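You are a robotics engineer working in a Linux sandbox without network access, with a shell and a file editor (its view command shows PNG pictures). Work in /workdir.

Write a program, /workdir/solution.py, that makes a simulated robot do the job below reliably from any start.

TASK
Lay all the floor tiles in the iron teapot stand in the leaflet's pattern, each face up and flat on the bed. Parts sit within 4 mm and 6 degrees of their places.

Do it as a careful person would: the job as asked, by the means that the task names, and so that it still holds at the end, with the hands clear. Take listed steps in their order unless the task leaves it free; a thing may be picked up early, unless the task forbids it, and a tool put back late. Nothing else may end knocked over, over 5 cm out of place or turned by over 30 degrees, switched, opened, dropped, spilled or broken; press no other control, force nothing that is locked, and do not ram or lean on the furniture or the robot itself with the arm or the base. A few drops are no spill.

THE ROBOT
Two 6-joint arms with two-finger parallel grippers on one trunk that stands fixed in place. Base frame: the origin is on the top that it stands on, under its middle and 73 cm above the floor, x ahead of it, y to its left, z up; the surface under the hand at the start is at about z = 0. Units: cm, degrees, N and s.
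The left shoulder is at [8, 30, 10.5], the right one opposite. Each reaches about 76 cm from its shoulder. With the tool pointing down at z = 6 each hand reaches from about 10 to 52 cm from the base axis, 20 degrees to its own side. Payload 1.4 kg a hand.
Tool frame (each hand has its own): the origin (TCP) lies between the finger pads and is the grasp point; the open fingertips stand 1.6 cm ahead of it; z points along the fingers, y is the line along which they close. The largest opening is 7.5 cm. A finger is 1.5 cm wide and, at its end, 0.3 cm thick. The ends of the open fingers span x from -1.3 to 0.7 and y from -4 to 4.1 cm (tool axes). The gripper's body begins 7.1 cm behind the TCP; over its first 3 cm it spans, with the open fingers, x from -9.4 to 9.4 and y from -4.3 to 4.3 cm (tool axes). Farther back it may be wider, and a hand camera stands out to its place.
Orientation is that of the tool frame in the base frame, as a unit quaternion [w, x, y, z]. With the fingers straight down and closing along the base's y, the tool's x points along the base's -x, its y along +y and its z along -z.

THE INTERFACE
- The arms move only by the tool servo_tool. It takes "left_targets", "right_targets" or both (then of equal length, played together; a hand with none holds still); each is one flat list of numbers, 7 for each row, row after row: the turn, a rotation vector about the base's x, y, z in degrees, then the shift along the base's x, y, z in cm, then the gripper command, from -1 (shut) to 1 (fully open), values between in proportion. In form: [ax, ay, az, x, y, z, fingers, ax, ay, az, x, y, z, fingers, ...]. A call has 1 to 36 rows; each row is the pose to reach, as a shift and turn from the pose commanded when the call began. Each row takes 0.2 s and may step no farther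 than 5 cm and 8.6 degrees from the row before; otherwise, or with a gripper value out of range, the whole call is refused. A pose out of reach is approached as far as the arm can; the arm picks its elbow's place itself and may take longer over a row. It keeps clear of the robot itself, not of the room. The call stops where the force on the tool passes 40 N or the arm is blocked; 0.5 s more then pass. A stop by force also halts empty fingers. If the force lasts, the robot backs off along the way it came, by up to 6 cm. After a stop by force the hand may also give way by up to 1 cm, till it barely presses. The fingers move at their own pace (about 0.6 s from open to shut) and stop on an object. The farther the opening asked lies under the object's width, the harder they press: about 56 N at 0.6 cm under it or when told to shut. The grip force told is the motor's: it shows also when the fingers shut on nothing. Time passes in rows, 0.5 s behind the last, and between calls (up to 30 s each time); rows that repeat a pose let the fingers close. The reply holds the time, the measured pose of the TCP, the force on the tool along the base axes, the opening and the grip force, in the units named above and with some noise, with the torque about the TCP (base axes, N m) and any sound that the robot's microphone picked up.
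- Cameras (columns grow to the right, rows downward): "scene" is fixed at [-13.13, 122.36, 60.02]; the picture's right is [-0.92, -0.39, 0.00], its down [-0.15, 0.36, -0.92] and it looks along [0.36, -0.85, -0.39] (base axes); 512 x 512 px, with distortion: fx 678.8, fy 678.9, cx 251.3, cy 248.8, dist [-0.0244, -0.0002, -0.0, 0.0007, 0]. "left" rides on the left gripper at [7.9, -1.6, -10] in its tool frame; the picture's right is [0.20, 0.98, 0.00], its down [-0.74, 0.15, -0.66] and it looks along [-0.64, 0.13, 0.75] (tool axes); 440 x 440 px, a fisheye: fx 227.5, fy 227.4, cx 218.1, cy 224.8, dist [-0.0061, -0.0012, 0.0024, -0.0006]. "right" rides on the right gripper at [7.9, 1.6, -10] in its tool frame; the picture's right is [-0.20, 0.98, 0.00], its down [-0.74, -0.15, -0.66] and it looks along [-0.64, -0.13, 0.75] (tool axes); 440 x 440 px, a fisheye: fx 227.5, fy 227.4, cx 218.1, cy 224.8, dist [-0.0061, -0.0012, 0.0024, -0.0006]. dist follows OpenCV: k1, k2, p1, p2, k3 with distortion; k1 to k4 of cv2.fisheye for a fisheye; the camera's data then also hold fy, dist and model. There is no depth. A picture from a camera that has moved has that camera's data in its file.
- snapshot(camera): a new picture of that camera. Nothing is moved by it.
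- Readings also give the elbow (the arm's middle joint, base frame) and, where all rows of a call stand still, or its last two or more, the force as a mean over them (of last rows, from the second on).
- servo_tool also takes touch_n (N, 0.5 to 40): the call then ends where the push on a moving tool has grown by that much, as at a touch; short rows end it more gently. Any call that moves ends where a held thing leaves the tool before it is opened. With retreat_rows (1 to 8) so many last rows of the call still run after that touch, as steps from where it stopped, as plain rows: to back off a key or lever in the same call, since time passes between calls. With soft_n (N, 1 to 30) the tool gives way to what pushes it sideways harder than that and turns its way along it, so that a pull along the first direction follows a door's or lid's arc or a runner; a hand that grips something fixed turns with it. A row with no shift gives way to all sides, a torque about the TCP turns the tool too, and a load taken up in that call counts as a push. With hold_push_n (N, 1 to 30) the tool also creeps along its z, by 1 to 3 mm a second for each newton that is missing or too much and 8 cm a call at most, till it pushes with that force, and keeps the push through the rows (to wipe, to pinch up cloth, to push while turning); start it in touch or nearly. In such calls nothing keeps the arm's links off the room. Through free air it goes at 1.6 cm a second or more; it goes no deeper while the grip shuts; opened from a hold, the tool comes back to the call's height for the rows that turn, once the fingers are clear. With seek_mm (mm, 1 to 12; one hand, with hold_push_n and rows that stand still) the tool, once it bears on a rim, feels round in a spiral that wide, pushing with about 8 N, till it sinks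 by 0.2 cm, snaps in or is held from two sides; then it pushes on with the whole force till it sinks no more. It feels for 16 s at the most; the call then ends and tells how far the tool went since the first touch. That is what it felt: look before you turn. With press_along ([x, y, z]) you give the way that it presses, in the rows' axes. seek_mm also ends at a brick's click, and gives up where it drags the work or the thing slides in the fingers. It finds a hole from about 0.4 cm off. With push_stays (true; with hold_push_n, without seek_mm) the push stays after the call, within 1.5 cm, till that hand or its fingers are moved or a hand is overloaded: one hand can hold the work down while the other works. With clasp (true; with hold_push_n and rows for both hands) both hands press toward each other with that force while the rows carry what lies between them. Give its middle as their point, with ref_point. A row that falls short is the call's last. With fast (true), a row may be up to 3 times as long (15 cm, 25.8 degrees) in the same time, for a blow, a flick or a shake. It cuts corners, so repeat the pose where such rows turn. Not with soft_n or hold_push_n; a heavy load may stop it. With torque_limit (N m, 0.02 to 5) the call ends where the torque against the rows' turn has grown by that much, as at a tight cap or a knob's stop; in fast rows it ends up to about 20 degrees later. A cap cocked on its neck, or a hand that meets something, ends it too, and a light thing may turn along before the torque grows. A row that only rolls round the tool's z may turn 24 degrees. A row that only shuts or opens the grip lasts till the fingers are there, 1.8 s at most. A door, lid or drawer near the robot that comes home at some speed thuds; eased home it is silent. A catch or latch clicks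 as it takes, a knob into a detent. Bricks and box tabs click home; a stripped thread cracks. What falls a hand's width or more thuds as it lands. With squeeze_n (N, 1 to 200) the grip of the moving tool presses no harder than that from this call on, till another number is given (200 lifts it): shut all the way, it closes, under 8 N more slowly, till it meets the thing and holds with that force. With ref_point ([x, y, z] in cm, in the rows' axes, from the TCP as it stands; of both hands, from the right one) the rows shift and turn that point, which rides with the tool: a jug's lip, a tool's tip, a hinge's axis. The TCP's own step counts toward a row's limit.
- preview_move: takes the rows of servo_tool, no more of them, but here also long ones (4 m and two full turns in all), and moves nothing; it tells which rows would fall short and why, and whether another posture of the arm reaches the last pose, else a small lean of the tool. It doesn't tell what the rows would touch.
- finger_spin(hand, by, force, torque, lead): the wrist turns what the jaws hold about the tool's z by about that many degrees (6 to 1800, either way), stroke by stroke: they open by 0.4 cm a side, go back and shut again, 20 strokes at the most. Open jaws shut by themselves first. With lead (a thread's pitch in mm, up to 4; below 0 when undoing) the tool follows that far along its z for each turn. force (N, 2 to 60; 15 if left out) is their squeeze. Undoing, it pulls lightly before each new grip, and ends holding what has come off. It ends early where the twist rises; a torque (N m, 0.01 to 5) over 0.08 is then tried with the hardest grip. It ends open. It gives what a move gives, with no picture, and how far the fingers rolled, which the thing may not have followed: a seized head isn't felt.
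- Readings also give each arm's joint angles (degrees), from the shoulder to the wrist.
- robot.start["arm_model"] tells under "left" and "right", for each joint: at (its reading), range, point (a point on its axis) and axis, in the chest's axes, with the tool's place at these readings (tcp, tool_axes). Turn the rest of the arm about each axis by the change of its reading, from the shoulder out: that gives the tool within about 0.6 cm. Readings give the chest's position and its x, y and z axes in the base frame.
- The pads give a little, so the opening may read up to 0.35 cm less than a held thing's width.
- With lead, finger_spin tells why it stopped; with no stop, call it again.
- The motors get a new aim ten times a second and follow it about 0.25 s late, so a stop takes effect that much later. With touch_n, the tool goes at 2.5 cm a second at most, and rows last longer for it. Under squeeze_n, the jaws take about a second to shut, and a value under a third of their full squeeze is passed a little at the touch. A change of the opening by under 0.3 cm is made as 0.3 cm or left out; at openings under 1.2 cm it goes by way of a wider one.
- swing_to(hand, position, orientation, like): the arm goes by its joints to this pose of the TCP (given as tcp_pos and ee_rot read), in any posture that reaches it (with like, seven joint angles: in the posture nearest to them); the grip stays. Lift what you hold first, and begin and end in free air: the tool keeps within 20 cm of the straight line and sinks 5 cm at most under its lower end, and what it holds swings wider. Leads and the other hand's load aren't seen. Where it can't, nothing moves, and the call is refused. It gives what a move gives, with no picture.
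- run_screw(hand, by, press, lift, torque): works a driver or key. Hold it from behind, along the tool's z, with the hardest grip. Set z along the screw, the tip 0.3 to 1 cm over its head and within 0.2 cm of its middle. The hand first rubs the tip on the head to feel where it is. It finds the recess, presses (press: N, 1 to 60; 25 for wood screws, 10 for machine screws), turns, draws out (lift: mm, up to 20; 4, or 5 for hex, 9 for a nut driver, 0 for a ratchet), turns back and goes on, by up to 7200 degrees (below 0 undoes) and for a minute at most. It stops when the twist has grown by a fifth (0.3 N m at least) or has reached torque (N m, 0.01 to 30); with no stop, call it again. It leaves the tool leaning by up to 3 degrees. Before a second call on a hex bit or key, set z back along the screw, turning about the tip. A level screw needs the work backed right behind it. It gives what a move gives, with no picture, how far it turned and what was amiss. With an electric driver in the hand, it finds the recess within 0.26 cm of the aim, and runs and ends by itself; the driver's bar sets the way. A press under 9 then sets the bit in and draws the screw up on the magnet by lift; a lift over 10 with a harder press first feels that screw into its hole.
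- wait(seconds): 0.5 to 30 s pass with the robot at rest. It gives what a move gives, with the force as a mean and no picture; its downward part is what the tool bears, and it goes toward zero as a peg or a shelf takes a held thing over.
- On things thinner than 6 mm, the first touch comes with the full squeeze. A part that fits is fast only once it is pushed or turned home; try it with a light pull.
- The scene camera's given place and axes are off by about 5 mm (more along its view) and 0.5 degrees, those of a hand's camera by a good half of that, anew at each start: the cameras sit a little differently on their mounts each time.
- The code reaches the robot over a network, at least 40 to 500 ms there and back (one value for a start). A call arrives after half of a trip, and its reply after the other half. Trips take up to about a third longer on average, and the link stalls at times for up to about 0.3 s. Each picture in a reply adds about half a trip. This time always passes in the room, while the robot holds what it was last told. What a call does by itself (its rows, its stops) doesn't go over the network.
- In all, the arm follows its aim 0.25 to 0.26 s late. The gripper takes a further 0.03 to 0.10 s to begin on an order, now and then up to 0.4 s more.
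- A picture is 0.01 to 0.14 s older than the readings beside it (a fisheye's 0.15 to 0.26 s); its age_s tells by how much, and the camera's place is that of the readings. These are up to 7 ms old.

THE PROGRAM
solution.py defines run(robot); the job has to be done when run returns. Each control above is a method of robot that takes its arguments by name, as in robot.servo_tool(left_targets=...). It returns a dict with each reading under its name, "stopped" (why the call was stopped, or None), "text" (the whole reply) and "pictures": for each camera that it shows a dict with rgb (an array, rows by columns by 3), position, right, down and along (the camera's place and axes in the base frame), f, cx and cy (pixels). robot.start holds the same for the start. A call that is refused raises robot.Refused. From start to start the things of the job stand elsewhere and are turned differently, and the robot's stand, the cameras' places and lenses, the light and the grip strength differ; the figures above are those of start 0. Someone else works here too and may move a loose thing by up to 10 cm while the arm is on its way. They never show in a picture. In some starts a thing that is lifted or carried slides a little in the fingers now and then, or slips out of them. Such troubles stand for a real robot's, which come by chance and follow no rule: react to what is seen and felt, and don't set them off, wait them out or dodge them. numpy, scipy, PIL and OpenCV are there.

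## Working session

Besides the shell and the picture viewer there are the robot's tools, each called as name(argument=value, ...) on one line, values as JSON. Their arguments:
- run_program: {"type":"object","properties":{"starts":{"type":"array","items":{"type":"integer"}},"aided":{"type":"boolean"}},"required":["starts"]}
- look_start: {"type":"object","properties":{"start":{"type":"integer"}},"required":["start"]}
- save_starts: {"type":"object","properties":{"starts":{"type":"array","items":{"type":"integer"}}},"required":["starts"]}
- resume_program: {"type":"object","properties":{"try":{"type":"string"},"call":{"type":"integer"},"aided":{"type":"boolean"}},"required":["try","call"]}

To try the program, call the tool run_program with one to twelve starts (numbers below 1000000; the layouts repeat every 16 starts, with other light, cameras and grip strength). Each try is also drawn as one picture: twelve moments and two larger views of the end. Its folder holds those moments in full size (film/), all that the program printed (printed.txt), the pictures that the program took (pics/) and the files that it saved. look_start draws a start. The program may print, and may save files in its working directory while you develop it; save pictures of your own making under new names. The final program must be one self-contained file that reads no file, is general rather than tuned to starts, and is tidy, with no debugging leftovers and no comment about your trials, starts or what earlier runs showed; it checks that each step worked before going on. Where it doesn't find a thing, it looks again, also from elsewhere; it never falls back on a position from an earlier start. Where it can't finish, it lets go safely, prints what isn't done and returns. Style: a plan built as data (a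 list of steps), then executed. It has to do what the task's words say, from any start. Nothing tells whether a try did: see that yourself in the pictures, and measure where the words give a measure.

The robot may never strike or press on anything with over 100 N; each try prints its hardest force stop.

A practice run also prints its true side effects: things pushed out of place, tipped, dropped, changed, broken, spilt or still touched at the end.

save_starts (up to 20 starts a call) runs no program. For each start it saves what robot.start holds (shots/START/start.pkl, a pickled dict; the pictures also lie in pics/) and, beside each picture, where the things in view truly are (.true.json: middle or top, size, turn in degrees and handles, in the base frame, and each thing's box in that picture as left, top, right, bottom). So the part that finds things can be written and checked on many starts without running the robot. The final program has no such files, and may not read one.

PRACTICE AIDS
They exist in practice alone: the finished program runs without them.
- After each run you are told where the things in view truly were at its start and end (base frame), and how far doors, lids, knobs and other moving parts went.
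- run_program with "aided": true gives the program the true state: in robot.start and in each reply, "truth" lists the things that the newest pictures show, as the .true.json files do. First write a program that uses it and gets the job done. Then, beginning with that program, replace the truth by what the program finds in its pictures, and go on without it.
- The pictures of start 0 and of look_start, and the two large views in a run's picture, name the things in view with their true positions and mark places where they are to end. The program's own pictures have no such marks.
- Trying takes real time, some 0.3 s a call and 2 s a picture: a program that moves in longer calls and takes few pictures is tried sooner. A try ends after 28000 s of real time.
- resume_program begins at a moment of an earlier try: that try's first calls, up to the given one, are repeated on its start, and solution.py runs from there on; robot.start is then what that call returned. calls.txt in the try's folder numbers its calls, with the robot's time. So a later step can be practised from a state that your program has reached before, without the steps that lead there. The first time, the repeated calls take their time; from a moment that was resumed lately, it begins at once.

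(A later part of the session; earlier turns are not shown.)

```bash
cd /workdir && cat src/50_world.py
```

```text
# ------------------------------------------------------------------------------------ the world

def doubts(across, up, tilt, yaw):
    """Standard deviations of a pose, given in cm and degrees."""
    return np.array([across, across, up, tilt * DEG, tilt * DEG, yaw * DEG])


# An arm's errors: camera mount, base, and each joint's offset, sag, backlash and passing wobble.
WOBBLE = np.array([0.07, 0.06, 0.06, 0.1, 0.1, 0.15]) * DEG
ARM_USUAL = np.r_[np.zeros(18), 0, 0.4, 0.1, 1.0, 0.5, 0, 0.1, 0.05, 0.03, 0.06, 0.09, 0.19,
                  np.zeros(6)] * DEG
ARM_DOUBT = np.r_[doubts(0.35, 0.6, 0.4, 0.4), doubts(0.15, 0.4, 0.7, 0.1),
                  np.array([1, 1, 1.2, 2.5, 2.5, 4]) * DEG, np.full(6, 0.5 * DEG), np.full(6, 0.04 * DEG), WOBBLE]
MODEL_DOUBT = doubts(0.01, 0.02, 0.15, 0.05)
LYING, SET_DOWN, ASKEW = doubts(5.0, 0.005, 0.02, 40), doubts(0.15, 0.01, 0.05, 2), doubts(0.1, 0.1, 2, 1.5)
# How far a thing may have moved since it was last seen, and how much better it has to fit for that.
MOVES = [(0.0, 0.0), (0.15, 0.06), (0.4, 0.12), (0.9, 0.2)]
IN_FINGERS = np.array([1, 0.1, 1, 0.15, 0.4, 0.1])
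CLOSE_UP = 28  # a picture from as near as this overrules what was known


@dataclass(eq=False)
class Thing:
    """A tile or the stand. Its pose is kept relative to what bears it: table, stand or arm."""
    kind: Kind
    part: np.ndarray
    bearer: object = None
    anchor: np.ndarray = None
    trust: int = 0
    seen_in: View = None
    support: float = 0.0
    nearest: float = np.inf
    failures: Counter = field(default_factory=Counter)  # of each grip and arm, where it lies now


class World:
    """What is known of the things and of the arms' errors, kept in one Kalman filter."""

    def __init__(self, robot, arms):
        self.robot, self.arms = robot, arms
        self.lenses = {arm: Lens(robot.start["pictures"][arm.name]) for arm in arms}
        self.parts = {arm: np.arange(36) + 36 * n for n, arm in enumerate(arms)}
        self.last_joints = {arm: arm.joints for arm in arms}
        self.start_afresh()

    def start_afresh(self):
        self.state, self.spread = np.tile(ARM_USUAL, 2), np.diag(np.tile(ARM_DOUBT, 2) ** 2)
        self.things, self.leaflet, self.belief, self.counted = [], None, 1.0, False
        self.lost_at = {}  # where a tile of each missing kind was last known to be

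    @property
    def stand(self):
        stands = [thing for thing in self.things if thing.kind is STAND]
        return max(stands, key=lambda thing: thing.trust, default=None)

    @property
    def tiles(self):
        return [thing for thing in self.things if thing.kind is not STAND]

    @property
    def laid(self):
        return [tile for tile in self.tiles if isinstance(tile.bearer, Thing)]

    @property
    def fallen(self):
        """The loose tiles that lie on something else than the table, the highest first."""
        tiles = sorted(self.loose(), key=lambda tile: -self.pose(tile)[2, 3])
        return [tile for tile in tiles if not tile.kind.lies_flat(self.pose(tile), 0)]

    def held(self, arm):
        return next((tile for tile in self.tiles if tile.bearer is arm), None)

    def loose(self, kind=None):
        return [tile for tile in self.tiles
                if not tile.bearer and tile.trust > 1 and kind in (None, tile.kind)]

    def missing(self):
        return NEEDED - Counter(tile.kind for tile in self.tiles if tile.trust > 1)

    def is_doubtful(self, tile):
        surplus = sum(other.kind is tile.kind for other in self.tiles) > NEEDED[tile.kind]
        return tile in self.things and (tile.trust < 3 or (surplus and not tile.bearer))

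    def goal(self, tile, place):
        """The pose of a tile at a place in the stand."""
        return tile.kind.turned_like(self.pose(self.stand) @ place, self.pose(tile))

    def tile_in(self, slot):
        return next((tile for tile in self.laid if tile.kind is slot.kind
                     and apart(self.pose(tile), self.goal(tile, slot.pose)) < 1.8), None)

    def lies_right(self, slot, distance, degrees):
        tile = self.tile_in(slot)
        return tile and is_near(self.pose(tile), self.goal(tile, slot.pose), distance, degrees)

    def hand(self, arm, q=None, drive=0.0, change=0.0):
        """The true pose of a hand: as it stands, or at the joint angles q."""
        if q is None:
            q, drive = arm.joints, arm.drive()
        _, base, offset, sag, backlash, wobble = (self.state + change)[self.parts[arm]].reshape(6, 6)
        true = q + offset + sag * loads(q) - backlash * drive + wobble
        return shift(arm.base) @ twist(base) @ shift(-arm.base) @ arm.hand(true)

    def mount(self, arm, change=0.0):
        return arm.mount @ twist((self.state + change)[self.parts[arm][:6]])

    def camera(self, view, change=0.0):
        return self.hand(view.arm, view.joints, view.drive, change) @ self.mount(view.arm, change)

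    def pose(self, thing, change=0.0):
        local = thing.anchor @ twist((self.state + change)[thing.part])
        if isinstance(thing.bearer, Arm):
            return self.hand(thing.bearer, change=change) @ local
        return self.pose(thing.bearer, change) @ local if thing.bearer else local

    def put(self, thing, frame, doubt, bearer=None):
        """Starts afresh with a thing's pose."""
        self.state[thing.part] = self.spread[thing.part] = self.spread[:, thing.part] = 0
        thing.bearer, thing.anchor = bearer, np.eye(4)
        thing.anchor = inv(self.pose(thing)) @ frame
        self.loosen(thing, doubt)

    def unlay(self, tile):
        """Counts a tile in the stand as loose again."""
        self.put(tile, self.pose(tile), SET_DOWN)

    def loosen(self, thing, doubt):
        self.spread[thing.part, thing.part] += doubt ** 2

    def stir(self):
        """Allows for the stand and the laid tiles having been touched."""
        self.loosen(self.stand, doubts(0.02, 0, 0, 0.07))
        for tile in self.laid:
            self.loosen(tile, doubts(0.06, 0, 0, 3 / tile.kind.radius))

    def forget(self, thing):
        self.things = [other for other in self.things if other is not thing]
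        if self.counted and thing.kind in self.missing():
            self.lost_at.setdefault(thing.kind, np.r_[self.pose(thing)[:2, 3], THICK])

    def new_thing(self, kind):
        taken = {thing.part[0] for thing in self.things}
        first = next(n for n in range(72, len(self.state) + 6, 6) if n not in taken)
        if first == len(self.state):
            self.state, self.spread = np.pad(self.state, (0, 6)), np.pad(self.spread, (0, 6))
        return Thing(kind, first + np.arange(6))

    def rates(self, predict, parts, frame):
        """How a predicted pose, seen from the frame, changes with the filter's numbers."""
        index, rates = np.unique(np.concatenate(parts)), np.zeros((6, len(self.state)))

        def moved(part):
            return untwist(inv(frame) @ predict(np.bincount(index, part, len(self.state))))
        rates[:, index] = slope(moved, len(index))
        return rates

    def spread_of(self, rates):
        return rates @ self.spread @ rates.T + np.diag(MODEL_DOUBT ** 2)

    def weigh(self, seen, predicted, spread):
        """The step that a sighting asks for and the certainty that it adds; None if it can't be."""
        miss = untwist(inv(seen.pose) @ predicted)
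        curvature, pull = self.belief * seen.curvature, self.belief * seen.pull
        gain = inv(np.eye(6) + curvature @ spread)
        step = gain @ (pull - curvature @ miss)
        left = miss + spread @ step
        surprise = step @ spread @ step + left @ curvature @ left - 2 * pull @ left
        return (step, gain @ curvature) if surprise < 30 else None

    def update(self, rates, step, certainty):
        reach = self.spread @ rates.T
        self.state += reach @ step
        self.spread -= reach @ certainty @ reach.T
        self.spread = (self.spread + self.spread.T) / 2

    def blockers(self, view, thing, place=None):
        """The solids that may hide part of a thing, posed before the camera."""
        found, place = [], self.pose(thing) if place is None else place
        for other in self.things:
            frame = self.pose(other)
            if other is not thing and (other.bearer is view.arm or apart(frame, place)
                                       < thing.kind.radius + other.kind.radius + 4):
                solids = RIM_SOLIDS if other.kind is STAND else [other.kind.solid]
                margin = 0.2 if other.bearer is view.arm else -0.02
                found += [(inv(view.camera) @ frame, solid, margin) for solid in solids]
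        return found

    def sight(self, view, thing, start=None):
        """Tries to make out a thing in a picture, where it is thought to be or at start."""
        def predict(change):
            return inv(self.camera(view, change)) @ self.pose(thing, change)
        kind, blockers, predicted = thing.kind, self.blockers(view, thing), predict(0.0)
        parts = [self.parts[view.arm], thing.part, getattr(thing.bearer, "part", thing.part)]
        rates = self.rates(predict, parts, predicted if start is None else start)
        spread, distance, found = self.spread_of(rates), norm(predicted[:3, 3]), []
        if start is not None:
            guess = view.narrowed(kind.edges, start, spread + np.diag(LYING ** 2))
            guess, moves = guess + np.diag(doubts(0.04 * kind.outline.max(), 0, 0, 2) ** 2), MOVES[:1]
        elif thing.bearer or view.doubt(kind.edges, predicted, spread) < max(5, 150 / distance):
            guess, moves = spread, MOVES if self.counted and distance < CLOSE_UP else MOVES[:1]
            if kind is STAND and self.laid:  # the tiles' edges could be taken for the rim's
                moves = moves[:1]
        else:
            return False
        play = IN_FINGERS if thing.bearer is view.arm else doubts(1, 0, 0, 45 / kind.radius)
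        for move, handicap in moves:
            more = rates[:, thing.part] * (move * play) ** 2 @ rates[:, thing.part].T
            seen = view.fit(kind.edges, predicted if start is None else start, guess + more, blockers,
                            kind.inset, faintest=1 if thing.bearer or kind is STAND else 4)
            lesson = seen and self.weigh(seen, predicted, spread + more)
            if lesson:
                found.append((seen.support - handicap, move, seen, lesson))
                if seen.support > 0.9:
                    break
        if not found:
            return False
        _, move, seen, lesson = max(found, key=lambda fit: fit[0])
        if move:
            needed = 0.85
        elif start is not None:
            needed = 0.72 if thing.trust else 0.8
        else:
            needed = self.support_needed(view, thing, seen)
        if seen.support < needed or not self.looks_like(view, thing, seen, blockers):
            return False
        self.loosen(thing, move * play)
        self.update(rates, *lesson)
        thing.seen_in, thing.trust, view.camera = view, thing.trust + 1, self.camera(view)
        thing.support, thing.nearest = seen.support, min(thing.nearest, distance)
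        return True

    def support_needed(self, view, thing, seen):
        """The share of a thing's edges that has to show where they were expected."""
        if thing.kind is STAND or thing in self.laid + self.fallen:
            return min(0.6 + 0.04 * seen.doubt, 0.72)
        in_shade = apart(self.mount(view.arm) @ seen.pose, np.eye(4)) < 1.5 and view.opening < 5.3
        return 0.45 if thing.bearer else 0.56 + 0.02 * thing.kind.radius if in_shade else 0.85

    @staticmethod
    def looks_like(view, thing, seen, blockers):
        """Whether what lies within the fitted edges has the thing's colour."""
        kind, top = thing.kind, apply(seen.pose, thing.kind.top)
        pixels = view.lens.project(top[view.shows(top, blockers)])
        ends = apply(seen.pose, np.array([-X, X]) * (kind.outline.max() - 0.3) + THICK * Z)
        pale = view.shows(ends, blockers) & (sample(view.tone, view.lens.project(ends))[:, 1] < 0.1)
        if not pixels.size or (kind in BORDERS and isinstance(thing.bearer, Thing) and pale.any()):
            return False
        unclear = norm(seen.pose[:3, 3]) < 17 or np.median(sample(view.rgb, pixels).max(1)) > 248
        if kind is STAND or (thing.trust and unclear):  # in the hand's shade, or overexposed
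            return True
        tone = sample(view.tone, pixels).mean(0)
        misses = {other: norm((tone - other.tone) * [1, 1.3, 3]) for other in (STAND, *TILES)}
        plain = thing.trust or np.mean(sample(view.colours, pixels) == kind.colour) > 0.65
        return plain and misses[kind] < min(misses.values()) + 0.12

    def picture(self, arm):
        return View(arm, self.lenses[arm], self.robot.snapshot(camera=arm.name)["pictures"][arm.name]["rgb"])

    def look(self, arm):
        view = self.picture(arm)
        self.study(view)
        return view

    def learn(self, views):
        """Learns the arms' errors and the things' places from the first pictures."""
        self.start_afresh()
        for view in views[1::3]:
            self.find_fingers(view)
        self.belief = 0.05
        for arm in self.arms:
            self.calibrate([view for view in views if view.arm is arm])
        for view in views:
            self.study(view)
        if not self.stand:
            raise Trouble("the stand isn't to be seen")
        self.find_leaflet(views)
        self.belief, self.things = 1.0, [self.stand]
        for view in views:
            self.study(view)

    def calibrate(self, views):
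        """Studies an arm's pictures in several orders, as a false find at the outset misleads."""
        before, outcomes = (self.state, self.spread), []
        for first in (2, 3, 5, 9):
            self.state, self.spread, self.things = *map(np.copy, before), []
            for view in views[first:] + views[:first] + views[first:first + 1]:
                self.study(view)
            sightings = sum(thing.trust for thing in self.things if thing.trust > 2)
            outcomes.append((sightings, self.state, self.spread))
        _, self.state, self.spread = max(outcomes, key=lambda outcome: outcome[0])
        self.things = []

    def study(self, view):
        """Updates the known things from a picture, adds new ones and forgets those that are gone."""
        arm, wobble = view.arm, self.parts[view.arm][-6:]
        kept = 0.9 * np.exp(-norm(view.joints - self.last_joints[arm]) / (25 * DEG))
        self.last_joints[arm] = view.joints
        self.state[wobble] *= kept
        self.spread[wobble] *= kept
        self.spread[:, wobble] *= kept
        self.spread[wobble, wobble] += (1 - kept ** 2) * WOBBLE ** 2
        view.place(self.camera(view), self.mount(arm), self.leaflet)
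        for thing in sorted(self.things, key=lambda thing: (
                thing.bearer is not arm, thing.kind is not STAND, apart(self.pose(thing), view.camera))):
            if self.top_colours(view, thing).size > 0.15 * len(thing.kind.top):
                self.sight(view, thing)
        self.discover(view)
        for thing in self.things:
            if thing.seen_in is not view and not thing.bearer:
                colours, whole = self.top_colours(view, thing), len(thing.kind.top)
                if thing.kind is not STAND and (colours == TABLE).sum() > 0.7 * whole:
                    close = apart(self.pose(thing), view.camera) < CLOSE_UP
                    thing.trust = 0 if close else thing.trust - 1
                thing.trust -= thing.trust < 3 and len(colours) == whole
                if thing.trust <= 0:
                    self.forget(thing)

    def top_colours(self, view, thing):
        """The colours that a picture shows where a thing's top should be in sight."""
        top = apply(inv(view.camera) @ self.pose(thing), thing.kind.top)
        shown = view.shows(top)
        if shown.any():
            shown = view.shows(top, self.blockers(view, thing) if thing.kind is not STAND else ())
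        return sample(view.colours, view.lens.project(top))[shown]

    def shows_tile(self, view, tile):
        """Whether a picture shows a tile's edges, or at least its colour, where it is thought to lie."""
        colours = self.top_colours(view, tile)
        return tile.seen_in is view or (colours == tile.kind.colour).sum() > 0.95 * max(colours.size, 20)

    def unexplained(self, view, tiles):
        """The part of a picture that shows none of these tiles."""
        rest = view.clear.copy()
        for tile, z in product(tiles, np.linspace(-THICK, 0, 4)):
            border = view.pixels(apply(self.pose(tile), tile.kind.border + z * Z))
            cv2.fillPoly(rest, [np.rint(border).astype(np.int32)], 0)
        return cv2.erode(rest, np.ones((3, 3)))

    def discover(self, view):
        """Looks for a thing on the table in each patch of colour that no known thing explains."""
        for kind in (STAND, *TILES):
            if not self.wants(view, kind):
                continue
            rest = self.unexplained(view, [tile for tile in self.tiles
                                           if tile.seen_in is view or tile.bearer is view.arm])
            for patch in view.patches(kind, rest, 0.1 if kind is STAND else 0.35):
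                fringe = ndimage.maximum_filter(patch, 13) & ~patch & (view.clear > 0)
                if (view.colours[fringe] == TABLE).sum() > 0.2 * fringe.sum():
                    others = (view.colours != TABLE) * 1.3 - 1 if kind is STAND else -1
                    self.adopt(view, kind, view.match(kind, np.where(patch, 1, others) * rest, 0.0))

    def shows_stand(self, view):
        return self.stand and (self.stand.seen_in is view or sum(tile.seen_in is view for tile in self.laid) > 1)

    def wants(self, view, kind):
        """Whether a thing of this kind may be somewhere in a picture where none is known."""
        if kind is STAND:
            return not self.shows_stand(view)
        return not self.counted or kind in self.missing() or any(
            tile.kind is kind and not tile.bearer and tile.seen_in is not view
            and apart(self.pose(tile), view.camera) < 1.5 * CLOSE_UP
            and self.top_colours(view, tile).size for tile in self.tiles)

    def adopt(self, view, kind, frame):
        """Takes a find for a known thing that lies near it, or else for a new one."""
        start = inv(view.camera) @ frame
        rings = apply(start, np.array([kind.ring, kind.ring + kind.height * Z]))
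        around = sample(view.colours, view.lens.project(rings))[:, view.shows(rings[0])]
        bare = (around == TABLE).any(0)
        if (bare.sum() < max(0.35 * len(kind.ring), 0.55 * len(bare))
                or self.on_handle(frame) or self.off_limits(frame, view)):
            return
        for thing in sorted(self.things, key=lambda thing: apart(self.pose(thing), frame)):
            if thing.kind is kind and thing.seen_in is not view and apart(self.pose(thing), frame) < 6:
                if self.sight(view, thing, inv(view.camera) @ kind.turned_like(frame, self.pose(thing))):
                    return
        rivals = [other for other in self.things if not other.bearer
                  and gap(self.outline(other), placed(kind.outline, frame)) < -0.6]
        if any(other.seen_in is view or norm(start[:3, 3]) > max(other.nearest, CLOSE_UP)
               or (other.kind is STAND and other.trust > 2) for other in rivals if kind is not STAND):
            return
        if any(other.seen_in is view and other.kind is STAND for other in rivals):
            return
        thing = self.new_thing(kind)
        known = next((other for other in rivals if other.kind is kind), None)
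        self.put(thing, kind.turned_like(frame, self.pose(known)) if known else frame, LYING)
        before, self.things = self.things, [other for other in self.things if other not in rivals]
        if not self.sight(view, thing, inv(view.camera) @ self.pose(thing)):
            self.things = before
        elif known:  # it has been moved, along with what it bears
            known.part, known.anchor, known.seen_in = thing.part, thing.anchor, view
            known.nearest = thing.nearest
            self.things.append(known)
        else:
            self.things.append(thing)

    def on_handle(self, frame):
        if not self.stand or self.stand.trust < 2:
            return False
        point = (inv(self.pose(self.stand)) @ frame)[:2, 3]
        return abs(point[0]) > 12 and outside(faces(HANDLES), point) < 0

    def off_limits(self, frame, view):
        """Whether what shows at a place is one of the robot's feet or the leaflet."""
        return (any(outside(faces(foot), frame[:2, 3]) < 1.5 for foot in FEET)
                or self.behind_leaflet(frame[:3, 3] + THICK * Z, view.camera))

    def behind_leaflet(self, point, camera):
        return self.leaflet is not None and hides(faces(apply(self.leaflet, LEAFLET)),
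                                                  camera[:3, 3], point[None], 1.5)[0]

    def find_leaflet(self, views):
        """Finds the leaflet, behind the stand, by its white paper and its nine pictures."""
        spots = np.array(list(product(np.arange(-23, 24, 2.0), np.arange(-0.09, 0.88, 0.06))))
        paper = ((abs(spots[:, 0]) < 21) & (spots[:, 1] > 0)
                 & (abs(spots[:, None] - LEAFLET_PICTURES) > [5.5, 0.085]).any(2).all(1))
        points = np.c_[spots[:, 0], 15.3 * spots[:, 1], 26.5 * spots[:, 1], np.ones(len(spots))]
        best = self.pose(self.stand)
        best = best @ level(0, 0, np.pi * (best[:2, 1] @ best[:2, 3] < 0)) @ shift(22 * Y)
        for view in views:
            view.camera = self.camera(view)
        views = sorted(views, key=lambda view: -view.shows(points @ (inv(view.camera) @ best)[:3].T).sum())
        for steps in np.array([[2.4, 2.2, 6 * DEG], [0.3, 0.4, 1 * DEG]]):
            frames = np.array([best @ level(*steps * n)
                               for n in product(range(-9, 10), range(-6, 7), range(-5, 6))])
            cloud, scores = points @ frames[:, :3].transpose(0, 2, 1), 0
            for view in views[:5]:
                white = blur(view.clear * (2.0 * (view.colours == LIGHT) - 1), steps[0] + 1)
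                scores += sample(white, view.pixels(cloud)) @ (paper - paper.mean()) / len(paper)
            best = frames[scores.argmax()]
        self.leaflet_score = scores.max()
        self.leaflet = best if scores.max() > 0.2 else None

    def outline(self, thing):
        return placed(thing.kind.outline, self.pose(thing))

    def find_fingers(self, view):
        """Learns where the camera sits on the hand from the outline of the open fingers."""
        view.clear = view.lens.clear
        predicted = inv(self.mount(view.arm))
        rates = self.rates(lambda change: inv(self.mount(view.arm, change)),
                           [self.parts[view.arm][:6]], predicted)
        seen = view.fit(FINGER_EDGES, predicted, self.spread_of(rates))
        lesson = seen and seen.support > 0.7 and self.weigh(seen, predicted, self.spread_of(rates))
        if lesson:
            self.update(rates, *lesson)
```

```bash
cd /workdir && cat src/55_fallen.py src/60_motion.py
```

```text
# ------------------------------------------------------------------------------------ fallen tiles

VIEW_SPREAD = np.diag(doubts(0.04, 0.04, 0.2, 0.2) ** 2)
LEAST_MERIT = 0.72


class Seeker:
    """Makes out a tile that may lie at any height and slant, in pictures from several sides."""

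    def __init__(self, world, tile, views):
        self.world, self.tile, self.kind, self.views = world, tile, tile.kind, views
        alike = [other for other in world.tiles if other is not tile and self.kind.colour in (BEIGE, other.kind.colour)]
        self.clues = []  # for each picture: where it has the tile's colour, edges and a clear view
        for view in views:
            change = norm(np.dstack(np.gradient(blur(view.rgb, 0.8), axis=(0, 1))), axis=2)
            colour = view.coloured(self.kind) * (0.3 + 0.7 * world.unexplained(view, alike))
            self.clues.append(np.float32(np.dstack([colour, change / (change + 8), view.clear]) * view.clear[..., None]))

    def likeness(self, points, clues):
        """How well the points fall on the tile's colour and on edges, in the pictures that show them."""
        sums = sum(sample(clue, view.pixels(points), cv2.INTER_LINEAR) for view, clue in zip(self.views, clues))
        return sums[..., :2].mean(-2) / (sums[..., 2:].mean(-2) + 0.5)

    def scores(self, frames, clues):
        top, border = (points @ frames[:, :3, :3].transpose(0, 2, 1) + frames[:, None, :3, 3]
                       for points in (self.kind.top[::3], self.kind.border))
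        return self.likeness(top, clues)[:, 0] * (0.2 + self.likeness(border, clues)[:, 1])

    def guesses(self, point):
        """Poses round a point that suit the pictures: drawn at random, then bettered step by step."""
        kind, random = self.kind, np.random.default_rng(0)
        spots = random.uniform([-11, -11, 0], [11, 11, BED + THICK], (30000, 3)) + point * [1, 1, 0]
        odds = self.likeness(spots[:, None] + kind.height * Z, self.clues)[:, 0] ** 4 + 1e-9
        frames = np.array([level(x, y, random.uniform(0, kind.period), z)
                           for x, y, z in random.choice(spots, 3000, p=odds / odds.sum(dtype=float))])
        play = np.r_[1, 1, 1, np.minimum(1 / np.ptp(kind.outline, axis=0)[::-1], 0.3), 1 / kind.radius]
        for step, count in zip(np.geomspace(0.6, 0.1, 8), np.geomspace(60, 8, 8).astype(int)):
            clues = [blur(clue, 5 * step) for clue in self.clues]
            frames = frames[np.argsort(-self.scores(frames, clues))[:count]]
            changes = np.array([np.eye(4), *map(twist, random.normal(0, step * play, (1500 // count, 6)))])
            frames = np.array([frame @ changes[self.scores(frame @ changes, clues).argmax()] for frame in frames])
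        return [(frame, np.diag((0.2 * play) ** 2)) for frame in frames]

    def refine(self, frame, spread):
        """Fits the tile to one picture after the other: its mean support, pose and spread."""
        world, kind, supports = self.world, self.kind, []
        for view, clue in zip(self.views, self.clues):
            blockers = world.blockers(view, self.tile, frame)
            if view.shows(apply(inv(view.camera) @ frame, kind.top)).mean() < 0.4:
                continue
            seen = view.fit(kind.edges, inv(view.camera) @ frame, spread + VIEW_SPREAD, blockers, kind.inset)
            if seen:
                top = apply(seen.pose, kind.top)
                right = view.shows(top, blockers) & (sample(clue, view.lens.project(top))[:, 0] > 0)
                supports.append(seen.support * min(1, 1.25 * right.sum() / (view.shows(top).sum() + 1)))
                if supports[-1] > 0.5:
                    frame, spread = view.camera @ seen.pose, inv(inv(spread) + 0.1 * seen.curvature)
            else:
                supports.append(0)
        return sum(supports) / max(len(supports), len(self.views) / 2), frame, spread

    def resting(self, frame):
        """The pose in which the tile would rest level on the table or the bed, if it nearly does."""
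        inside = outside(faces(placed(STAND_INSIDE, self.world.pose(self.world.stand))), frame[:2, 3]) < 0
        return level(*flatten(frame), BED * inside) if self.kind.lies_flat(frame, BED * inside) else None

    def merit(self, support, frame):
        """What speaks for a pose: more where it is level, nothing where another thing is."""
        core = apply(frame, self.kind.corners).mean(0)
        taken = any(outside(other.kind.solid @ inv(self.world.pose(other)), core) < 0
                    for other in self.world.tiles if other is not self.tile)
        return 0 if taken or core[2] < 0.3 else support + 0.06 * (self.resting(frame) is not None)

    def best_pose(self, point, *expected):
        """The merit and the pose that the pictures bear out best."""
        guesses = self.guesses(point) + [(frame, np.diag(SET_DOWN ** 2)) for frame in expected]
        fits = [self.refine(*self.refine(*guess)[1:]) for guess in guesses]
        return max(((self.merit(support, frame), frame) for support, frame, _ in fits), key=lambda fit: fit[0])

    def enter(self, frame):
        """Adds the tile to what is known: as laid if it has fallen into a free place."""
        world, tile, flat = self.world, self.tile, self.resting(frame)
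        world.put(tile, frame, ASKEW)
        if flat is not None:
            in_place = any(is_near(flat, world.goal(tile, slot.pose), 1.5, 60 / self.kind.radius)
                           for slot in PATTERN if slot.kind is self.kind and not world.tile_in(slot))
            world.put(tile, flat, SET_DOWN, world.stand if in_place else None)
        tile.trust, tile.nearest = 3, CLOSE_UP
        world.things.append(tile)

    def check_flat(self):
        """Makes sure that a laid tile doesn't ride on the rim or on a neighbour."""
        expected = self.world.pose(self.tile)
        merit, frame = self.best_pose(expected[:3, 3], expected)
        if merit > LEAST_MERIT and apply(frame, self.kind.corners)[:, 2].max() > BED + THICK + 0.4:
            self.world.put(self.tile, frame, ASKEW)
            raise Trouble(f"a {self.kind.name} doesn't lie flat")


def seek(world, kind, views, point):
    """Looks for a missing tile round a point, whichever way up it lies."""
    seekers = [Seeker(world, world.new_thing(way), views) for way in (kind, *kind.overturned())]
    merit, frame, seeker = max(((*seeker.best_pose(point), seeker) for seeker in seekers), key=lambda fit: fit[0])
    if merit > LEAST_MERIT:
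        seeker.enter(frame)

# ------------------------------------------------------------------------------------ moving

TRAVEL_HEIGHT = 5.2
ELBOW_ROOM = 29.3  # what a folded arm needs to turn round
DETOURS = [(34, 6), (26, 6), (21, 7), (18.5, 12), (26, 16)]  # the wrist's reach, the tips' height
# The arm as chains of balls: link, first and last centre in the link's frame, radius.
BALLS = [(0, (0, 0, 0), (0, 0, 26.4), 4.0), (1, (-5.8, 0, 1.4), (0, 0, 25.2), 3.8),
         (3, (0, 0, 0), (-5.2, 0, 0), 3.8), (4, (4.5, 0, 15), (4.5, 0, 11), 3.5),
         (4, (-1, 3, 9.6), (8.2, 3, 9.6), 1.4), (4, (-1, -3, 9.6), (8.2, -3, 9.6), 1.4),
         (4, (-7.8, -1.6, 11.2), (-7.8, 1.6, 11.2), 1.8)]


def chain(first, last, radius):
    """Rows of centre and radius of balls that overlap along a line."""
    centres = np.linspace(first, last, int(norm(np.subtract(last, first)) / radius) + 2)
    return np.c_[centres, np.full(len(centres), radius)]


TRUNK = np.vstack([chain((-1.2, 0, 10.5), (-15.9, 0, 54.5), 2.5), chain((0, 0, 4), (0, 0, 8), 4.0),
                   [0, 0, 1, 5.4], chain((6, 30, 1), (6, 30, 6), 4.2), chain((6, -30, 1), (6, -30, 6), 4.2)])


def above(arm, hand):
    """The pose over this one in which a hand travels; higher far out, where the arm sags."""
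    out = (hand[:3, 3] - arm.base) * [1, 1, 0]
    far = max(0, norm(out) - 42)
    return shift(max(TRAVEL_HEIGHT + 0.06 * far - hand[2, 3], 2) * Z - 0.025 * far * unit(out)) @ hand


class Mover:
    """Moves the hands to true poses, clear of everything that is known."""

    def __init__(self, world):
        self.world = world

    def other(self, arm):
        return next(other for other in self.world.arms if other is not arm)

    def joints_for(self, arm, target):
        """The joint angles that truly bring a hand to the pose, or None."""
        q = arm.solve(target)
        for _ in range(3):
            if not np.isnan(q).any():
                q = arm.solve(target @ inv(self.world.hand(arm, q)) @ arm.hand(q))
        return q if np.all((JOINT_LOW <= q) & (q <= JOINT_HIGH)) else None

    def balls(self, arm, q):
        links = [*arm.links(q)[:4], self.world.hand(arm, q)]
        return np.vstack([chain(*apply(links[link], np.array(ends)), radius)
                          for link, *ends, radius in BALLS])

    def gauge(self, arm, ignore=()):
        """A function of joint angles and opening that tells how much room the arm has to spare."""
        world, other = self.world, self.other(arm)
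        round_ones = np.vstack([TRUNK, self.balls(other, other.parked)])
        solids = [(np.array([[0, 0, 1, 0]]), 0.1)]
        solids += [(faces(raised(plate, 0, 3)), 0.2) for plate in FOOT_PLATES]
        load = [apply(inv(world.hand(arm)) @ world.pose(tile), tile.kind.corners)
                for tile in world.tiles if tile.bearer is arm and tile not in ignore]
        for thing in world.things:
            if thing not in ignore and thing.bearer is not arm:
                shapes = STAND_SOLIDS if thing.kind is STAND else [thing.kind.solid]
                solids += [(planes @ inv(world.pose(thing)), 0.15) for planes in shapes]
        if world.leaflet is not None:
            bases = apply(inv(world.leaflet), np.array([arm.base, other.base]))
            wall = np.array([[0, -1, 0, max(*LEAFLET[:, 1], *bases[:, 1] + ELBOW_ROOM)]])
            solids += [(planes @ inv(world.leaflet), 0.6) for planes in (faces(LEAFLET), wall)]

        def room(q, opening):
            if q is None:
                return -np.inf
            cuts = np.hstack([finger_cuts(opening, side) for side in (1, -1)])
            tips = np.vstack([*cuts, *(cuts[1:] + cuts[:-1]) / 2, *load])
            tips, own = apply(world.hand(arm, q), tips), self.balls(arm, q)
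            balls = np.vstack([own[4:] + [0, 0, 0, 0.7], np.c_[tips, 0 * tips[:, 0]]])
            centres, radii = balls[:, :3], balls[:, 3]
            spare = (norm(centres[:, None] - round_ones[:, :3], axis=2) - round_ones[:, 3]).min(1)
            spare = np.min([spare, *(outside(planes, centres) - margin for planes, margin in solids)], axis=0)
            by_upper_arm = norm(tips[:, None] - own[:6, :3], axis=2).min() - 6
            return min((spare - radii).min(), by_upper_arm, 2 * arm.own_room(q))
        return room

    def sweep(self, arm, start, end):
        """Joint angles along the way between two postures, the fingertips changing height evenly."""
        way = np.linspace(start, end, int(abs(end - start).sum() / (2.5 * DEG)) + 2)
        heights = np.array([arm.hand(q)[2, 3] for q in way])
        humps = heights - np.linspace(heights[0], heights[-1], len(way))
        return np.array([q + self.by_shoulder(arm, q, hump) for q, hump in zip(way, humps)])

    def follow(self, arm, way):
        """Plays as few of these closely spaced postures as the limit on a row allows."""
        rows, hands = [arm.aim], [arm.hand(q) for q in way]
        for hand, ahead in zip(hands, hands[1:]):
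            step = untwist(inv(rows[-1]) @ ahead)
            if norm(step[:3]) > 3.5 or norm(step[3:]) > 8 * DEG:
                rows.append(hand)
        arm.play(rows[1:] + [hands[-1]] * 3)

    def route(self, arm, opening, end, *onward):
        """The simplest way to a posture that has room, provided that the arm can then go onward."""
        start, gauge = arm.commanded(), self.gauge(arm)

        def room(q):
            return gauge(q + stiction(q) * SHOULDER, opening)
        enough = min(0.3, room(start) - 0.3, room(end) - 0.3)
        most, best = -np.inf, None
        for stops in [[], *([arm.posture(q[0], out, up, roll=q[5]) for q in (start, end)]
                            for out, up in DETOURS)]:
            stops = [start, *stops, end]
            way = np.vstack([self.sweep(arm, a, b) for a, b in zip(stops, stops[1:])])
            most, best = max((most, best), (min(map(room, way)), way), key=lambda pair: pair[0])
            if most >= enough:
                break
        obstacles = ["robot's body"] + ["other arm"] * int(self.other(arm).is_parked)
        coarse = [*best[::len(best) // 24 + 1], end]
        if most < min(enough, -0.5) or any(arm.balks_at([*coarse, last], opening, obstacles)
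                                           for last in onward or [end]):
            raise NoWay(f"the {arm.name} arm has no free way")
        return best

    def gets_to(self, arm, opening, *hands):
        """Whether a hand can come down to the first of these poses and pass through the others."""
        try:
            self.route(arm, opening, *(self.reach(arm, hand) for hand in (above(arm, hands[0]), *hands)))
        except NoWay:
            return False
        return True

    def swing(self, arm, end):
        self.follow(arm, self.route(arm, min(max(arm.grip, arm.opening), OPEN), end))

    def reach(self, arm, target):
        q = self.joints_for(arm, target)
        if q is None:
            raise NoWay(f"a pose is out of the {arm.name} arm's reach")
        return q

    def travel(self, arm, target):
        """Brings a hand to a pose in free air, with the other arm out of the way."""
        self.park(self.other(arm))
        self.swing(arm, self.reach(arm, target))

    def park(self, arm):
        if not arm.is_parked:
            self.rise(arm)
            self.swing(arm, arm.parked)

    def find_aim(self, arm, q):
        """Learns where the motors really aim, from where the hand comes to rest in free air."""
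        for _ in range(2):
            arm.rock(q)
            arm.aim, arm.adrift = arm.hand(arm.joints), False

    def regain(self, arm):
        """Takes charge again of an arm that fell short of its aim."""
        if arm.overbent:
            q = np.maximum(arm.commanded(), JOINT_LOW + 6 * DEG * np.eye(6)[2])
            arm.raise_elbow(q + self.by_shoulder(arm, q, arm.hand(q)[2, 3] - 12))
        self.park(self.other(arm))
        self.swing(arm, arm.posture(0, 28, 12))
        self.find_aim(arm, arm.commanded())

    def glide(self, arm, end, pace=1.0):
        """Moves the commanded pose straight to its end, by the pace in each row."""
        arm.play(between(arm.aim, end, pace, 5 * DEG) + [end] * 2)

    def trail(self, arm, way):
        """Follows joint angles closely, by leading each moving joint by what it will trail."""
        lead = 0.8 * stiction(arm.joints) * np.clip((way[-1] - arm.joints) / (0.3 * DEG), -1, 1)
        arm.play([arm.hand(q + lead) for q in [*way, way[-1]]])

    def by_shoulder(self, arm, q, down):
        """The turn of the shoulder that lowers a hand by so much."""
        return SHOULDER * down / (apart(arm.hand(q), shift(arm.base)) - SHOULDER_OUT)

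    def sink(self, arm, down):
        """Lowers a hand till it is borne, by the shoulder alone: friction holds the other joints."""
        q = arm.commanded() + stiction(arm.joints) * SHOULDER
        arm.play([arm.hand(q + self.by_shoulder(arm, q, part)) for part in np.linspace(0, down, 5)])
        for _ in range(5):
            before = arm.joints[1]
            q[1] = before + 1.3 * stiction(q)[1] + 0.45 * DEG
            arm.play([arm.hand(q)])
            if arm.joints[1] - before < 0.15 * DEG:
                return

    def alight(self, arm, target):
        """Sets a hand, or what it holds, gently down on the table."""
        q = self.reach(arm, target)
        q = q - self.by_shoulder(arm, q, 1.6)
        self.glide(arm, arm.hand(q))
        arm.rock(q)
        self.sink(arm, 2.2)
        arm.play([arm.hand(arm.joints - 0.1 * stiction(arm.joints) * SHOULDER)])

    def unload(self, arm):
        """Raises a hand just off what bears it."""
        start, q = arm.joints, arm.commanded()
        for lead in np.arange(0.7, 2.0, 0.13):
            q[1] = (start - lead * stiction(start) - self.by_shoulder(arm, start, 0.2))[1]
            arm.play([arm.hand(q)])
            if (arm.hand(arm.joints) - arm.hand(start))[2, 3] > 0.2:
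                return

    def slide(self, arm, frame, goal):
        """Moves a frame that rides with a hand sideways to its goal; friction holds the height."""
        q, riding = arm.joints, inv(self.world.hand(arm)) @ frame

        def miss(change):
            return flatten(inv(goal) @ self.world.hand(arm, arm.joints + change @ SIDEWAYS) @ riding)
        for gain in (1.0, 0.8, 0.8):
            left = miss(np.zeros(3))
            if norm(left * [1, 1, 4]) < 0.05:
                return
            q = q - gain * solve(slope(miss, 3), left) @ SIDEWAYS
            arm.rock(q, (1, 0, 0, 1, 1, 1))

    def lift_off(self, arm):
        """Lifts a hand, at first by the shoulder alone, to the height at which it travels."""
        q = self.joints_for(arm, above(arm, self.world.hand(arm)))
        start = arm.joints - stiction(arm.joints) * SHOULDER
        arm.play([arm.hand(start - self.by_shoulder(arm, start, up)) for up in (0, 0, 0.3, 0.6, 0.9, 1.2, 1.2)])
        self.glide(arm, arm.hand(start - self.by_shoulder(arm, start, 4.5) if q is None
                                 else q - stiction(q) * SHOULDER))

    def rise(self, arm):
        if self.world.hand(arm)[2, 3] < TRAVEL_HEIGHT - 0.7:
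            self.lift_off(arm)

    def settle(self, arm, q, across, up):
        """Brings a hand to rest within these distances of a posture, if friction allows."""
        self.glide(arm, arm.hand(q))
        miss = np.zeros(6)
        for leniency in np.linspace(1, 2, 8):
            arm.rock(q)
            before, miss = miss, untwist(inv(arm.aim) @ arm.hand(arm.joints))
            if min(norm(before[:3]), norm(miss[:3])) > 0.55:
                arm.adrift = True
                raise Trouble(f"the {arm.name} hand doesn't get to its place")
            arm.aim = arm.aim @ twist(miss * 0.7 / max(1, norm(miss[:3]) / 0.5))
            if norm(miss[:2]) < leniency * across and abs(miss[2]) < leniency * up:
                return
```

```bash
cd /workdir && cat src/70_choices.py src/90_plan.py
```

```text
# ------------------------------------------------------------------------------------ choosing

BITE = 0.32  # how far the visible fingertips reach down a tile's side
TIP = 0.25  # the pads end this far beyond the visible fingertips
BODY_ZONE = 19  # as far ahead as this, the robot's own body may be in a hand's way
SLACKS = (1.6, 1.1, 0.7)  # how much wider than a tile the fingers open, as room allows
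RUN_UP, NUDGE_GAP = 1.0, 0.45  # a push and a nudge begin this far behind a tile
# The hand's tilts, in degrees.
UPRIGHT = (0, 12, -12)
SLANTED = (*UPRIGHT, 25, -25, 35, -35, 43)
STAND_OFFS = [(7, 0), (8, 20), (12, 35), (22, 45), (35, 55)]  # distances and tilts to look from
PUSHING = (-35, -20, 0, 20, 35, 45, 52, 58, 62, 64, 66, 68)


@dataclass(frozen=True)
class Grip:
    """A way to pinch a tile: across its width, or from a triangle's tip to its long side."""
    arm: Arm
    degrees: int
    tilt: int

    def pose(self):
        """The hand in the tile's frame."""
        depth = BITE if self.tilt in UPRIGHT else 1.3 * BITE
        return level(0, 0, self.degrees * DEG, THICK - depth) @ turn(-self.tilt * DEG * Y)

    def same_as(self, other, kind):
        turned = wrap((self.degrees - other.degrees) * DEG, kind.period)
        return (self.arm, self.tilt) == (other.arm, other.tilt) and abs(turned) < DEG


@dataclass
class Carry:
    """A tile is taken with one grip and set down so that the hand has the other at the goal."""
    tile: Thing
    take: Grip
    leave: Grip
    goal: np.ndarray
    cost: float


@dataclass
class Push:
    """The shut fingers move from a pose along a stroke, and a thing before them."""
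    thing: Thing
    arm: Arm
    start: np.ndarray
    stroke: np.ndarray
    manner: tuple = ()


def width_of(kind):
    return np.ptp(kind.outline[:, 1])


class Chooser:
    """Works out which hand can do what."""

    def __init__(self, world, mover):
        self.world, self.mover = world, mover
        self.table, self.setbacks, self.random = np.zeros((1, 2)), 0, np.random.default_rng(0)

    def whim(self):
        """A chance addition to a cost, so that a choice that keeps failing gives way to another."""
        return self.random.uniform(0, max(0, self.setbacks - 1))

    def note_table(self):
        """Wherever a thing has lain there is table, and in between too."""
        self.table = np.vstack([self.table, *map(self.world.outline, [self.world.stand, *self.world.loose()])])

    def is_free(self, outline, thing, margin):
        """Whether an outline lies on the table, with a margin to all but the thing."""
        world = self.world
        others = [*FEET, *(world.outline(other) for other in world.things if thing not in (other, other.bearer))]
        if thing is not world.stand:
            others.append(placed(HANDLES, world.pose(world.stand)))
        if world.leaflet is not None:
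            others.append(apply(world.leaflet, LEAFLET[[0, 3, 5, 2]])[:, :2])
        return (outside(faces(self.table), outline).max() < 2
                and all(gap(outline, other) > margin for other in others))

    def reach_of(self, frame):
        return min(apart(frame, shift(arm.base)) for arm in self.world.arms)

    def slack(self, grip, kind, frame, room):
        """How much wider than the tile the fingers can open there; zero if they don't fit."""
        q = self.mover.joints_for(grip.arm, frame @ grip.pose())
        return next((more for more in SLACKS if room(q, width_of(kind) + more + 0.3) > 0), 0)

    def grips(self, kind, frame, ignore, tilts=UPRIGHT):
        """The possible grips on a tile that lies at the frame, each with its cost."""
        found = {}
        for arm in self.world.arms:
            room = self.mover.gauge(arm, ignore)
            for degrees, tilt in product(range(0, 360, 90 if kind.period < 2 else 180), tilts):
                grip = Grip(arm, degrees, tilt)
                low, high = (self.mover.joints_for(arm, hand)
                             for hand in (frame @ grip.pose(), above(arm, frame @ grip.pose())))
                slack = low is not None and self.slack(grip, kind, frame, room)
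                if slack and room(high, OPEN) > 0:
                    strain = max(0, 50 - low[2] / DEG) / 10 + max(0, abs(low[5]) / DEG - 100) / 10
                    found[grip] = abs(tilt) / 8 + strain - slack + apart(frame, shift(arm.base)) / 30
        return found

    def grips_on(self, tile, tilts=UPRIGHT):
        """The grips that can take a tile from where it lies, each with its cost."""
        frame, opening = self.world.pose(tile), width_of(tile.kind) + SLACKS[0]
        return {grip: cost + 2 * tile.failures[grip] + self.whim()
                for grip, cost in self.grips(tile.kind, frame, [tile], tilts).items()
                if tile.failures[grip] < 2 and (
                    frame[0, 3] > BODY_ZONE or self.mover.gets_to(grip.arm, opening, frame @ grip.pose()))}

    def grips_in(self, slot, offset=0):
        """The grips that can leave a tile in a slot, were the stand shifted by the offset."""
        stand = self.world.stand
        laid = [tile for tile in self.world.tiles if tile.bearer]
        return self.grips(slot.kind, self.world.pose(stand) @ shift(offset) @ slot.pose, [stand, *laid])

    def out_of_reach(self, offset=0):
        return [slot for slot in PATTERN if not (self.world.tile_in(slot) or self.grips_in(slot, offset))]

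    @staticmethod
    def carries(tile, takes, leaves, goal):
        return [Carry(tile, take, leave, goal, takes[take] + leaves[leave])
                for take, leave in product(takes, leaves) if take.same_as(leave, tile.kind)]

    def into(self, slot, tiles):
        """The easiest way to carry one of the tiles straight into the slot, or None."""
        leaves = self.grips_in(slot)
        return cheapest([carry for tile in tiles
                         for carry in self.carries(tile, self.grips_on(tile), leaves, slot.pose)])

    def aside(self, tile, takes, wanted=None):
        """A way to a free spot from which the tile can be taken upright, by a wanted grip if given."""
        if not takes:
            return None
        kind, here = tile.kind, self.world.pose(tile)
        pairs = {(take.arm, grip.arm) for take in takes for grip in wanted or takes}
        low, high = self.table.min(0), self.table.max(0)

        def bother(spot):
            stretch = min(max(abs(norm(spot - arm.base[:2]) - 29) for arm in pair) for pair in pairs)
            return (max(stretch, 6) + 0.15 * norm(spot - here[:2, 3]) + max(0, BODY_ZONE - spot[0])
                    + self.whim())
        spots = sorted(np.mgrid[low[0]:high[0]:2.5, low[1]:high[1]:2.5].reshape(2, -1).T, key=bother)
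        for spot in spots[:300]:
            if not self.is_free(spot + rectangle(2, 2), tile, 2):
                continue
            found = []
            for yaw in np.arange(0, kind.period - DEG, 30 * DEG):
                goal = level(*spot, flatten(here)[2] + yaw)
                if self.is_free(placed(kind.outline, goal), tile, 2):
                    leaves = self.grips(kind, goal, [tile], {0} | {take.tilt for take in takes})
                    upright = {grip: cost for grip, cost in leaves.items() if grip.tilt in UPRIGHT}
                    onward = cheapest(self.carries(tile, upright, wanted or upright, None))
                    found += [replace(carry, cost=carry.cost + onward.cost)
                              for carry in self.carries(tile, takes, leaves, goal) if onward]
            if found:
                return cheapest(found)
        return None

    def strokes(self, tile):
        """The free ways to push a tile: how awkward it then lies, where to begin and the stroke."""
        outline, here = self.world.outline(tile), self.world.pose(tile)
        for angle, length in product(np.arange(16) * np.pi / 8, (1.5, 4.0)):
            along = level(0, 0, angle)[:3, 0]
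            if all(self.is_free(outline + part * length * along[:2], tile, margin)
                   for part, margin in [(0.4, -0.1), (0.8, -0.1), (1.2, 0.5)]):
                there = shift(length * along) @ here
                freed = bool(self.grips(tile.kind, there, [tile], SLANTED))
                behind = outline.mean(0) - np.arange(0, 13, 0.1)[:, None] * along[:2]
                tip = behind[np.argmax(outside(faces(outline), behind) > RUN_UP)]
                awkward = abs(self.reach_of(there) - 29) + max(0, BODY_ZONE - there[0, 3])
                yield awkward - 3 * freed + self.whim(), tip, (RUN_UP + length) * along

    def push(self, tile):
        """The easiest push that frees a tile for the fingers or brings it nearer, or None."""
        rooms = {arm: self.mover.gauge(arm, [tile]) for arm in self.world.arms}
        options = []
        for (cost, tip, stroke), manner in product(self.strokes(tile), product(rooms, PUSHING, (0, 85, -85))):
            arm, tilt, roll = manner
            cost += abs(tilt / 45) ** 3 + abs(roll) / 500 + 2 * tile.failures[arm] + 4 * tile.failures[manner]
            for veer in (0, 18, -18, 35, -35):
                start = (level(*tip, bearing(tip - arm.base[:2]) + veer * DEG, 0.9)
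                         @ turn(-tilt * DEG * Y) @ turn(roll * DEG * Z))
                options.append((cost + abs(veer) / 40, Push(tile, arm, start, stroke, manner)))
        found = []
        for cost, push in sorted(options, key=lambda pair: pair[0]):
            q = self.mover.joints_for(push.arm, push.start) if len(found) < 150 else None
            if q is not None:
                way = (above(push.arm, push.start), *(shift(part * push.stroke) @ push.start for part in (0, 0.5, 1)))
                tight = -min(0, *(rooms[push.arm](self.mover.joints_for(push.arm, hand), 0) for hand in way))
                if tight < 1:
                    found.append((cost + 6 * tight + max(0, 33 - q[2] / DEG) / 4, push))
        return next((push for _, push in sorted(found, key=lambda pair: pair[0])
                     if self.mover.gets_to(push.arm, 0, push.start, shift(push.stroke) @ push.start)), None)

    def nudge(self, tile, wishes):
        """The first wish, a length to push by and a side of the tile, that has room as a push; or None."""
        frame = self.world.pose(tile)
        rooms = {arm: self.mover.gauge(arm) for arm in self.nearest_arms(frame[:3, 3])}
        for length, (a, b, normal) in wishes:
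            middle, normal = apply(frame, np.r_[(a + b) / 2, tile.kind.height]), unit(frame[:3, :3] @ normal * [1, 1, 0])
            for floor, tilt, arm, side in product(FLOORS, UPRIGHT, rooms, (90, -90)):
                start = (level(*(middle + 0.8 * normal)[:2], bearing(normal) + side * DEG, floor + 0.4)
                         @ turn(tilt * DEG * Y))
                if floor < middle[2] - 0.6 and all(rooms[arm](self.mover.joints_for(arm, hand), 0) > 0
                                                   for hand in (start, above(arm, start))):
                    return Push(tile, arm, start, -(NUDGE_GAP + length) * normal)
        return None

    def toward(self, tile, goal):
        """A nudge that takes a tile toward its goal, or None."""
        ends = sides(placed(tile.kind.outline, inv(self.world.pose(tile)) @ goal))
        wishes = [((a + b - c - d) @ normal[:2] / 2, (a, b, normal))
                  for (a, b, normal), (c, d, _) in zip(sides(tile.kind.outline), ends)]
        return self.nudge(tile, sorted((wish for wish in wishes if wish[0] > -0.05), key=lambda wish: -wish[0]))

    def clearing(self, tile):
        """The nudge that gives a fallen tile the most room, or None."""
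        world = self.world
        others = [world.outline(other) for other in world.tiles if other is not tile]
        others += [placed(part, world.pose(world.stand)) for part, top in RELIEF if top > BED]

        def cost(wish):
            length, (_, _, normal) = wish
            there = placed(tile.kind.outline, world.pose(tile) @ shift((0.15 - length) * normal))
            return 0.1 * (length + self.whim()) - min(1.2, *(gap(there, other) for other in others))
        return self.nudge(tile, sorted(product(np.arange(0.3, 3, 0.2), sides(tile.kind.outline)), key=cost))

    def tow(self):
        """The push on the stand's rim or on a laid border that brings most slots within reach, or None."""
        stand = self.world.stand
        walls = [side for outline in (STAND_INSIDE[::-1], WITHIN_BORDERS[::-1], STAND_OUTSIDE)
                 for side in sides(outline)]

        @cache
        def cost(*offset):
            there = self.world.pose(stand) @ shift(offset)
            return (len(self.out_of_reach(0.7 * np.array(offset))) + 0.02 * self.reach_of(there)
                    + 0.1 * norm(offset) - 1.5 * self.is_free(placed(STAND_OUTSIDE, there), stand, 1))
        return self.nudge(stand, sorted(product((2.0, 4.0), walls), key=lambda wish: cost(*-wish[0] * wish[1][2])))

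    def way_in(self, slot):
        """Where a tile is to enter its slot, clear of its neighbours."""
        world = self.world
        stand, outline = world.pose(world.stand), placed(slot.kind.outline, slot.aim)
        others = [placed(tile.kind.outline, inv(stand) @ world.pose(tile)) for tile in world.laid]
        others = [other for other in others + RIM_PARTS if gap(outline, other) < 0.9]

        def cost(offset):
            tight = [max(0.0, 0.27 - gap(outline + offset, other)) for other in others]
            return 6 * norm(tight) ** 2 + norm(offset) ** 2
        best = minimize(cost, np.zeros(2), method="Powell", options={"xtol": 0.01}).x
        return stand @ shift([*best.clip(-0.6, 0.6), slot.mouth - BED]) @ slot.aim

    def nearest_arms(self, point):
        return sorted(self.world.arms, key=lambda arm: abs(norm(point - arm.base) - 30))

    def viewpoints(self, point):
        """Arms and postures from which a camera sees the point, the nearest first."""
        rooms = {arm: self.mover.gauge(arm) for arm in self.nearest_arms(point)}
        for aside, (distance, tilt), arm, roll in product((0, 7, -7), STAND_OFFS, rooms, (0, 70, -70)):
            hand = (level(*point[:2], bearing(point - arm.base), point[2]) @ shift(aside * Y)
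                    @ turn(-tilt * DEG * Y) @ turn(roll * DEG * Z) @ shift([3, 0, distance]))
            q = self.mover.joints_for(arm, hand)
            if rooms[arm](q, OPEN) > 0.5 and not self.world.behind_leaflet(point, hand @ arm.mount):
                yield arm, hand


def cheapest(carries):
    return min(carries, key=lambda carry: carry.cost, default=None)


# ------------------------------------------------------------------------------------ the plan

@dataclass
class Step:
    what: str
    action: object
    arguments: tuple = ()
    tries: int = 16


PLAN = [
    Step("find the stand, the leaflet and the tiles", Worker.survey, tries=3),
    Step("fetch the far tiles", Worker.gather, tries=20),
    *(Step(f"lay the {slot}", Worker.lay, (slot,)) for slot in PATTERN),
    Step("check the whole pattern", Worker.inspect, tries=4),
]
LAST_STEP = Step("take the hands away", Worker.clear_hands, tries=3)


def carry_out(worker, step):
    for attempt in range(step.tries):
        worker.choose.setbacks = attempt
        try:
            if attempt and step is not LAST_STEP:
                worker.recover()
            step.action(worker, *step.arguments)
            return True
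        except Exception as trouble:  # whatever it is, the hands have to end up safe
            print(f"{step.what}: {trouble}")
    return False


def run(robot):
    worker = Worker(robot)
    for number, step in enumerate(PLAN):
        if not carry_out(worker, step):
            print("Not done:", "; ".join(left.what for left in PLAN[number:]))
            break
    if not carry_out(worker, LAST_STEP):
        print("Not done:", LAST_STEP.what)
```

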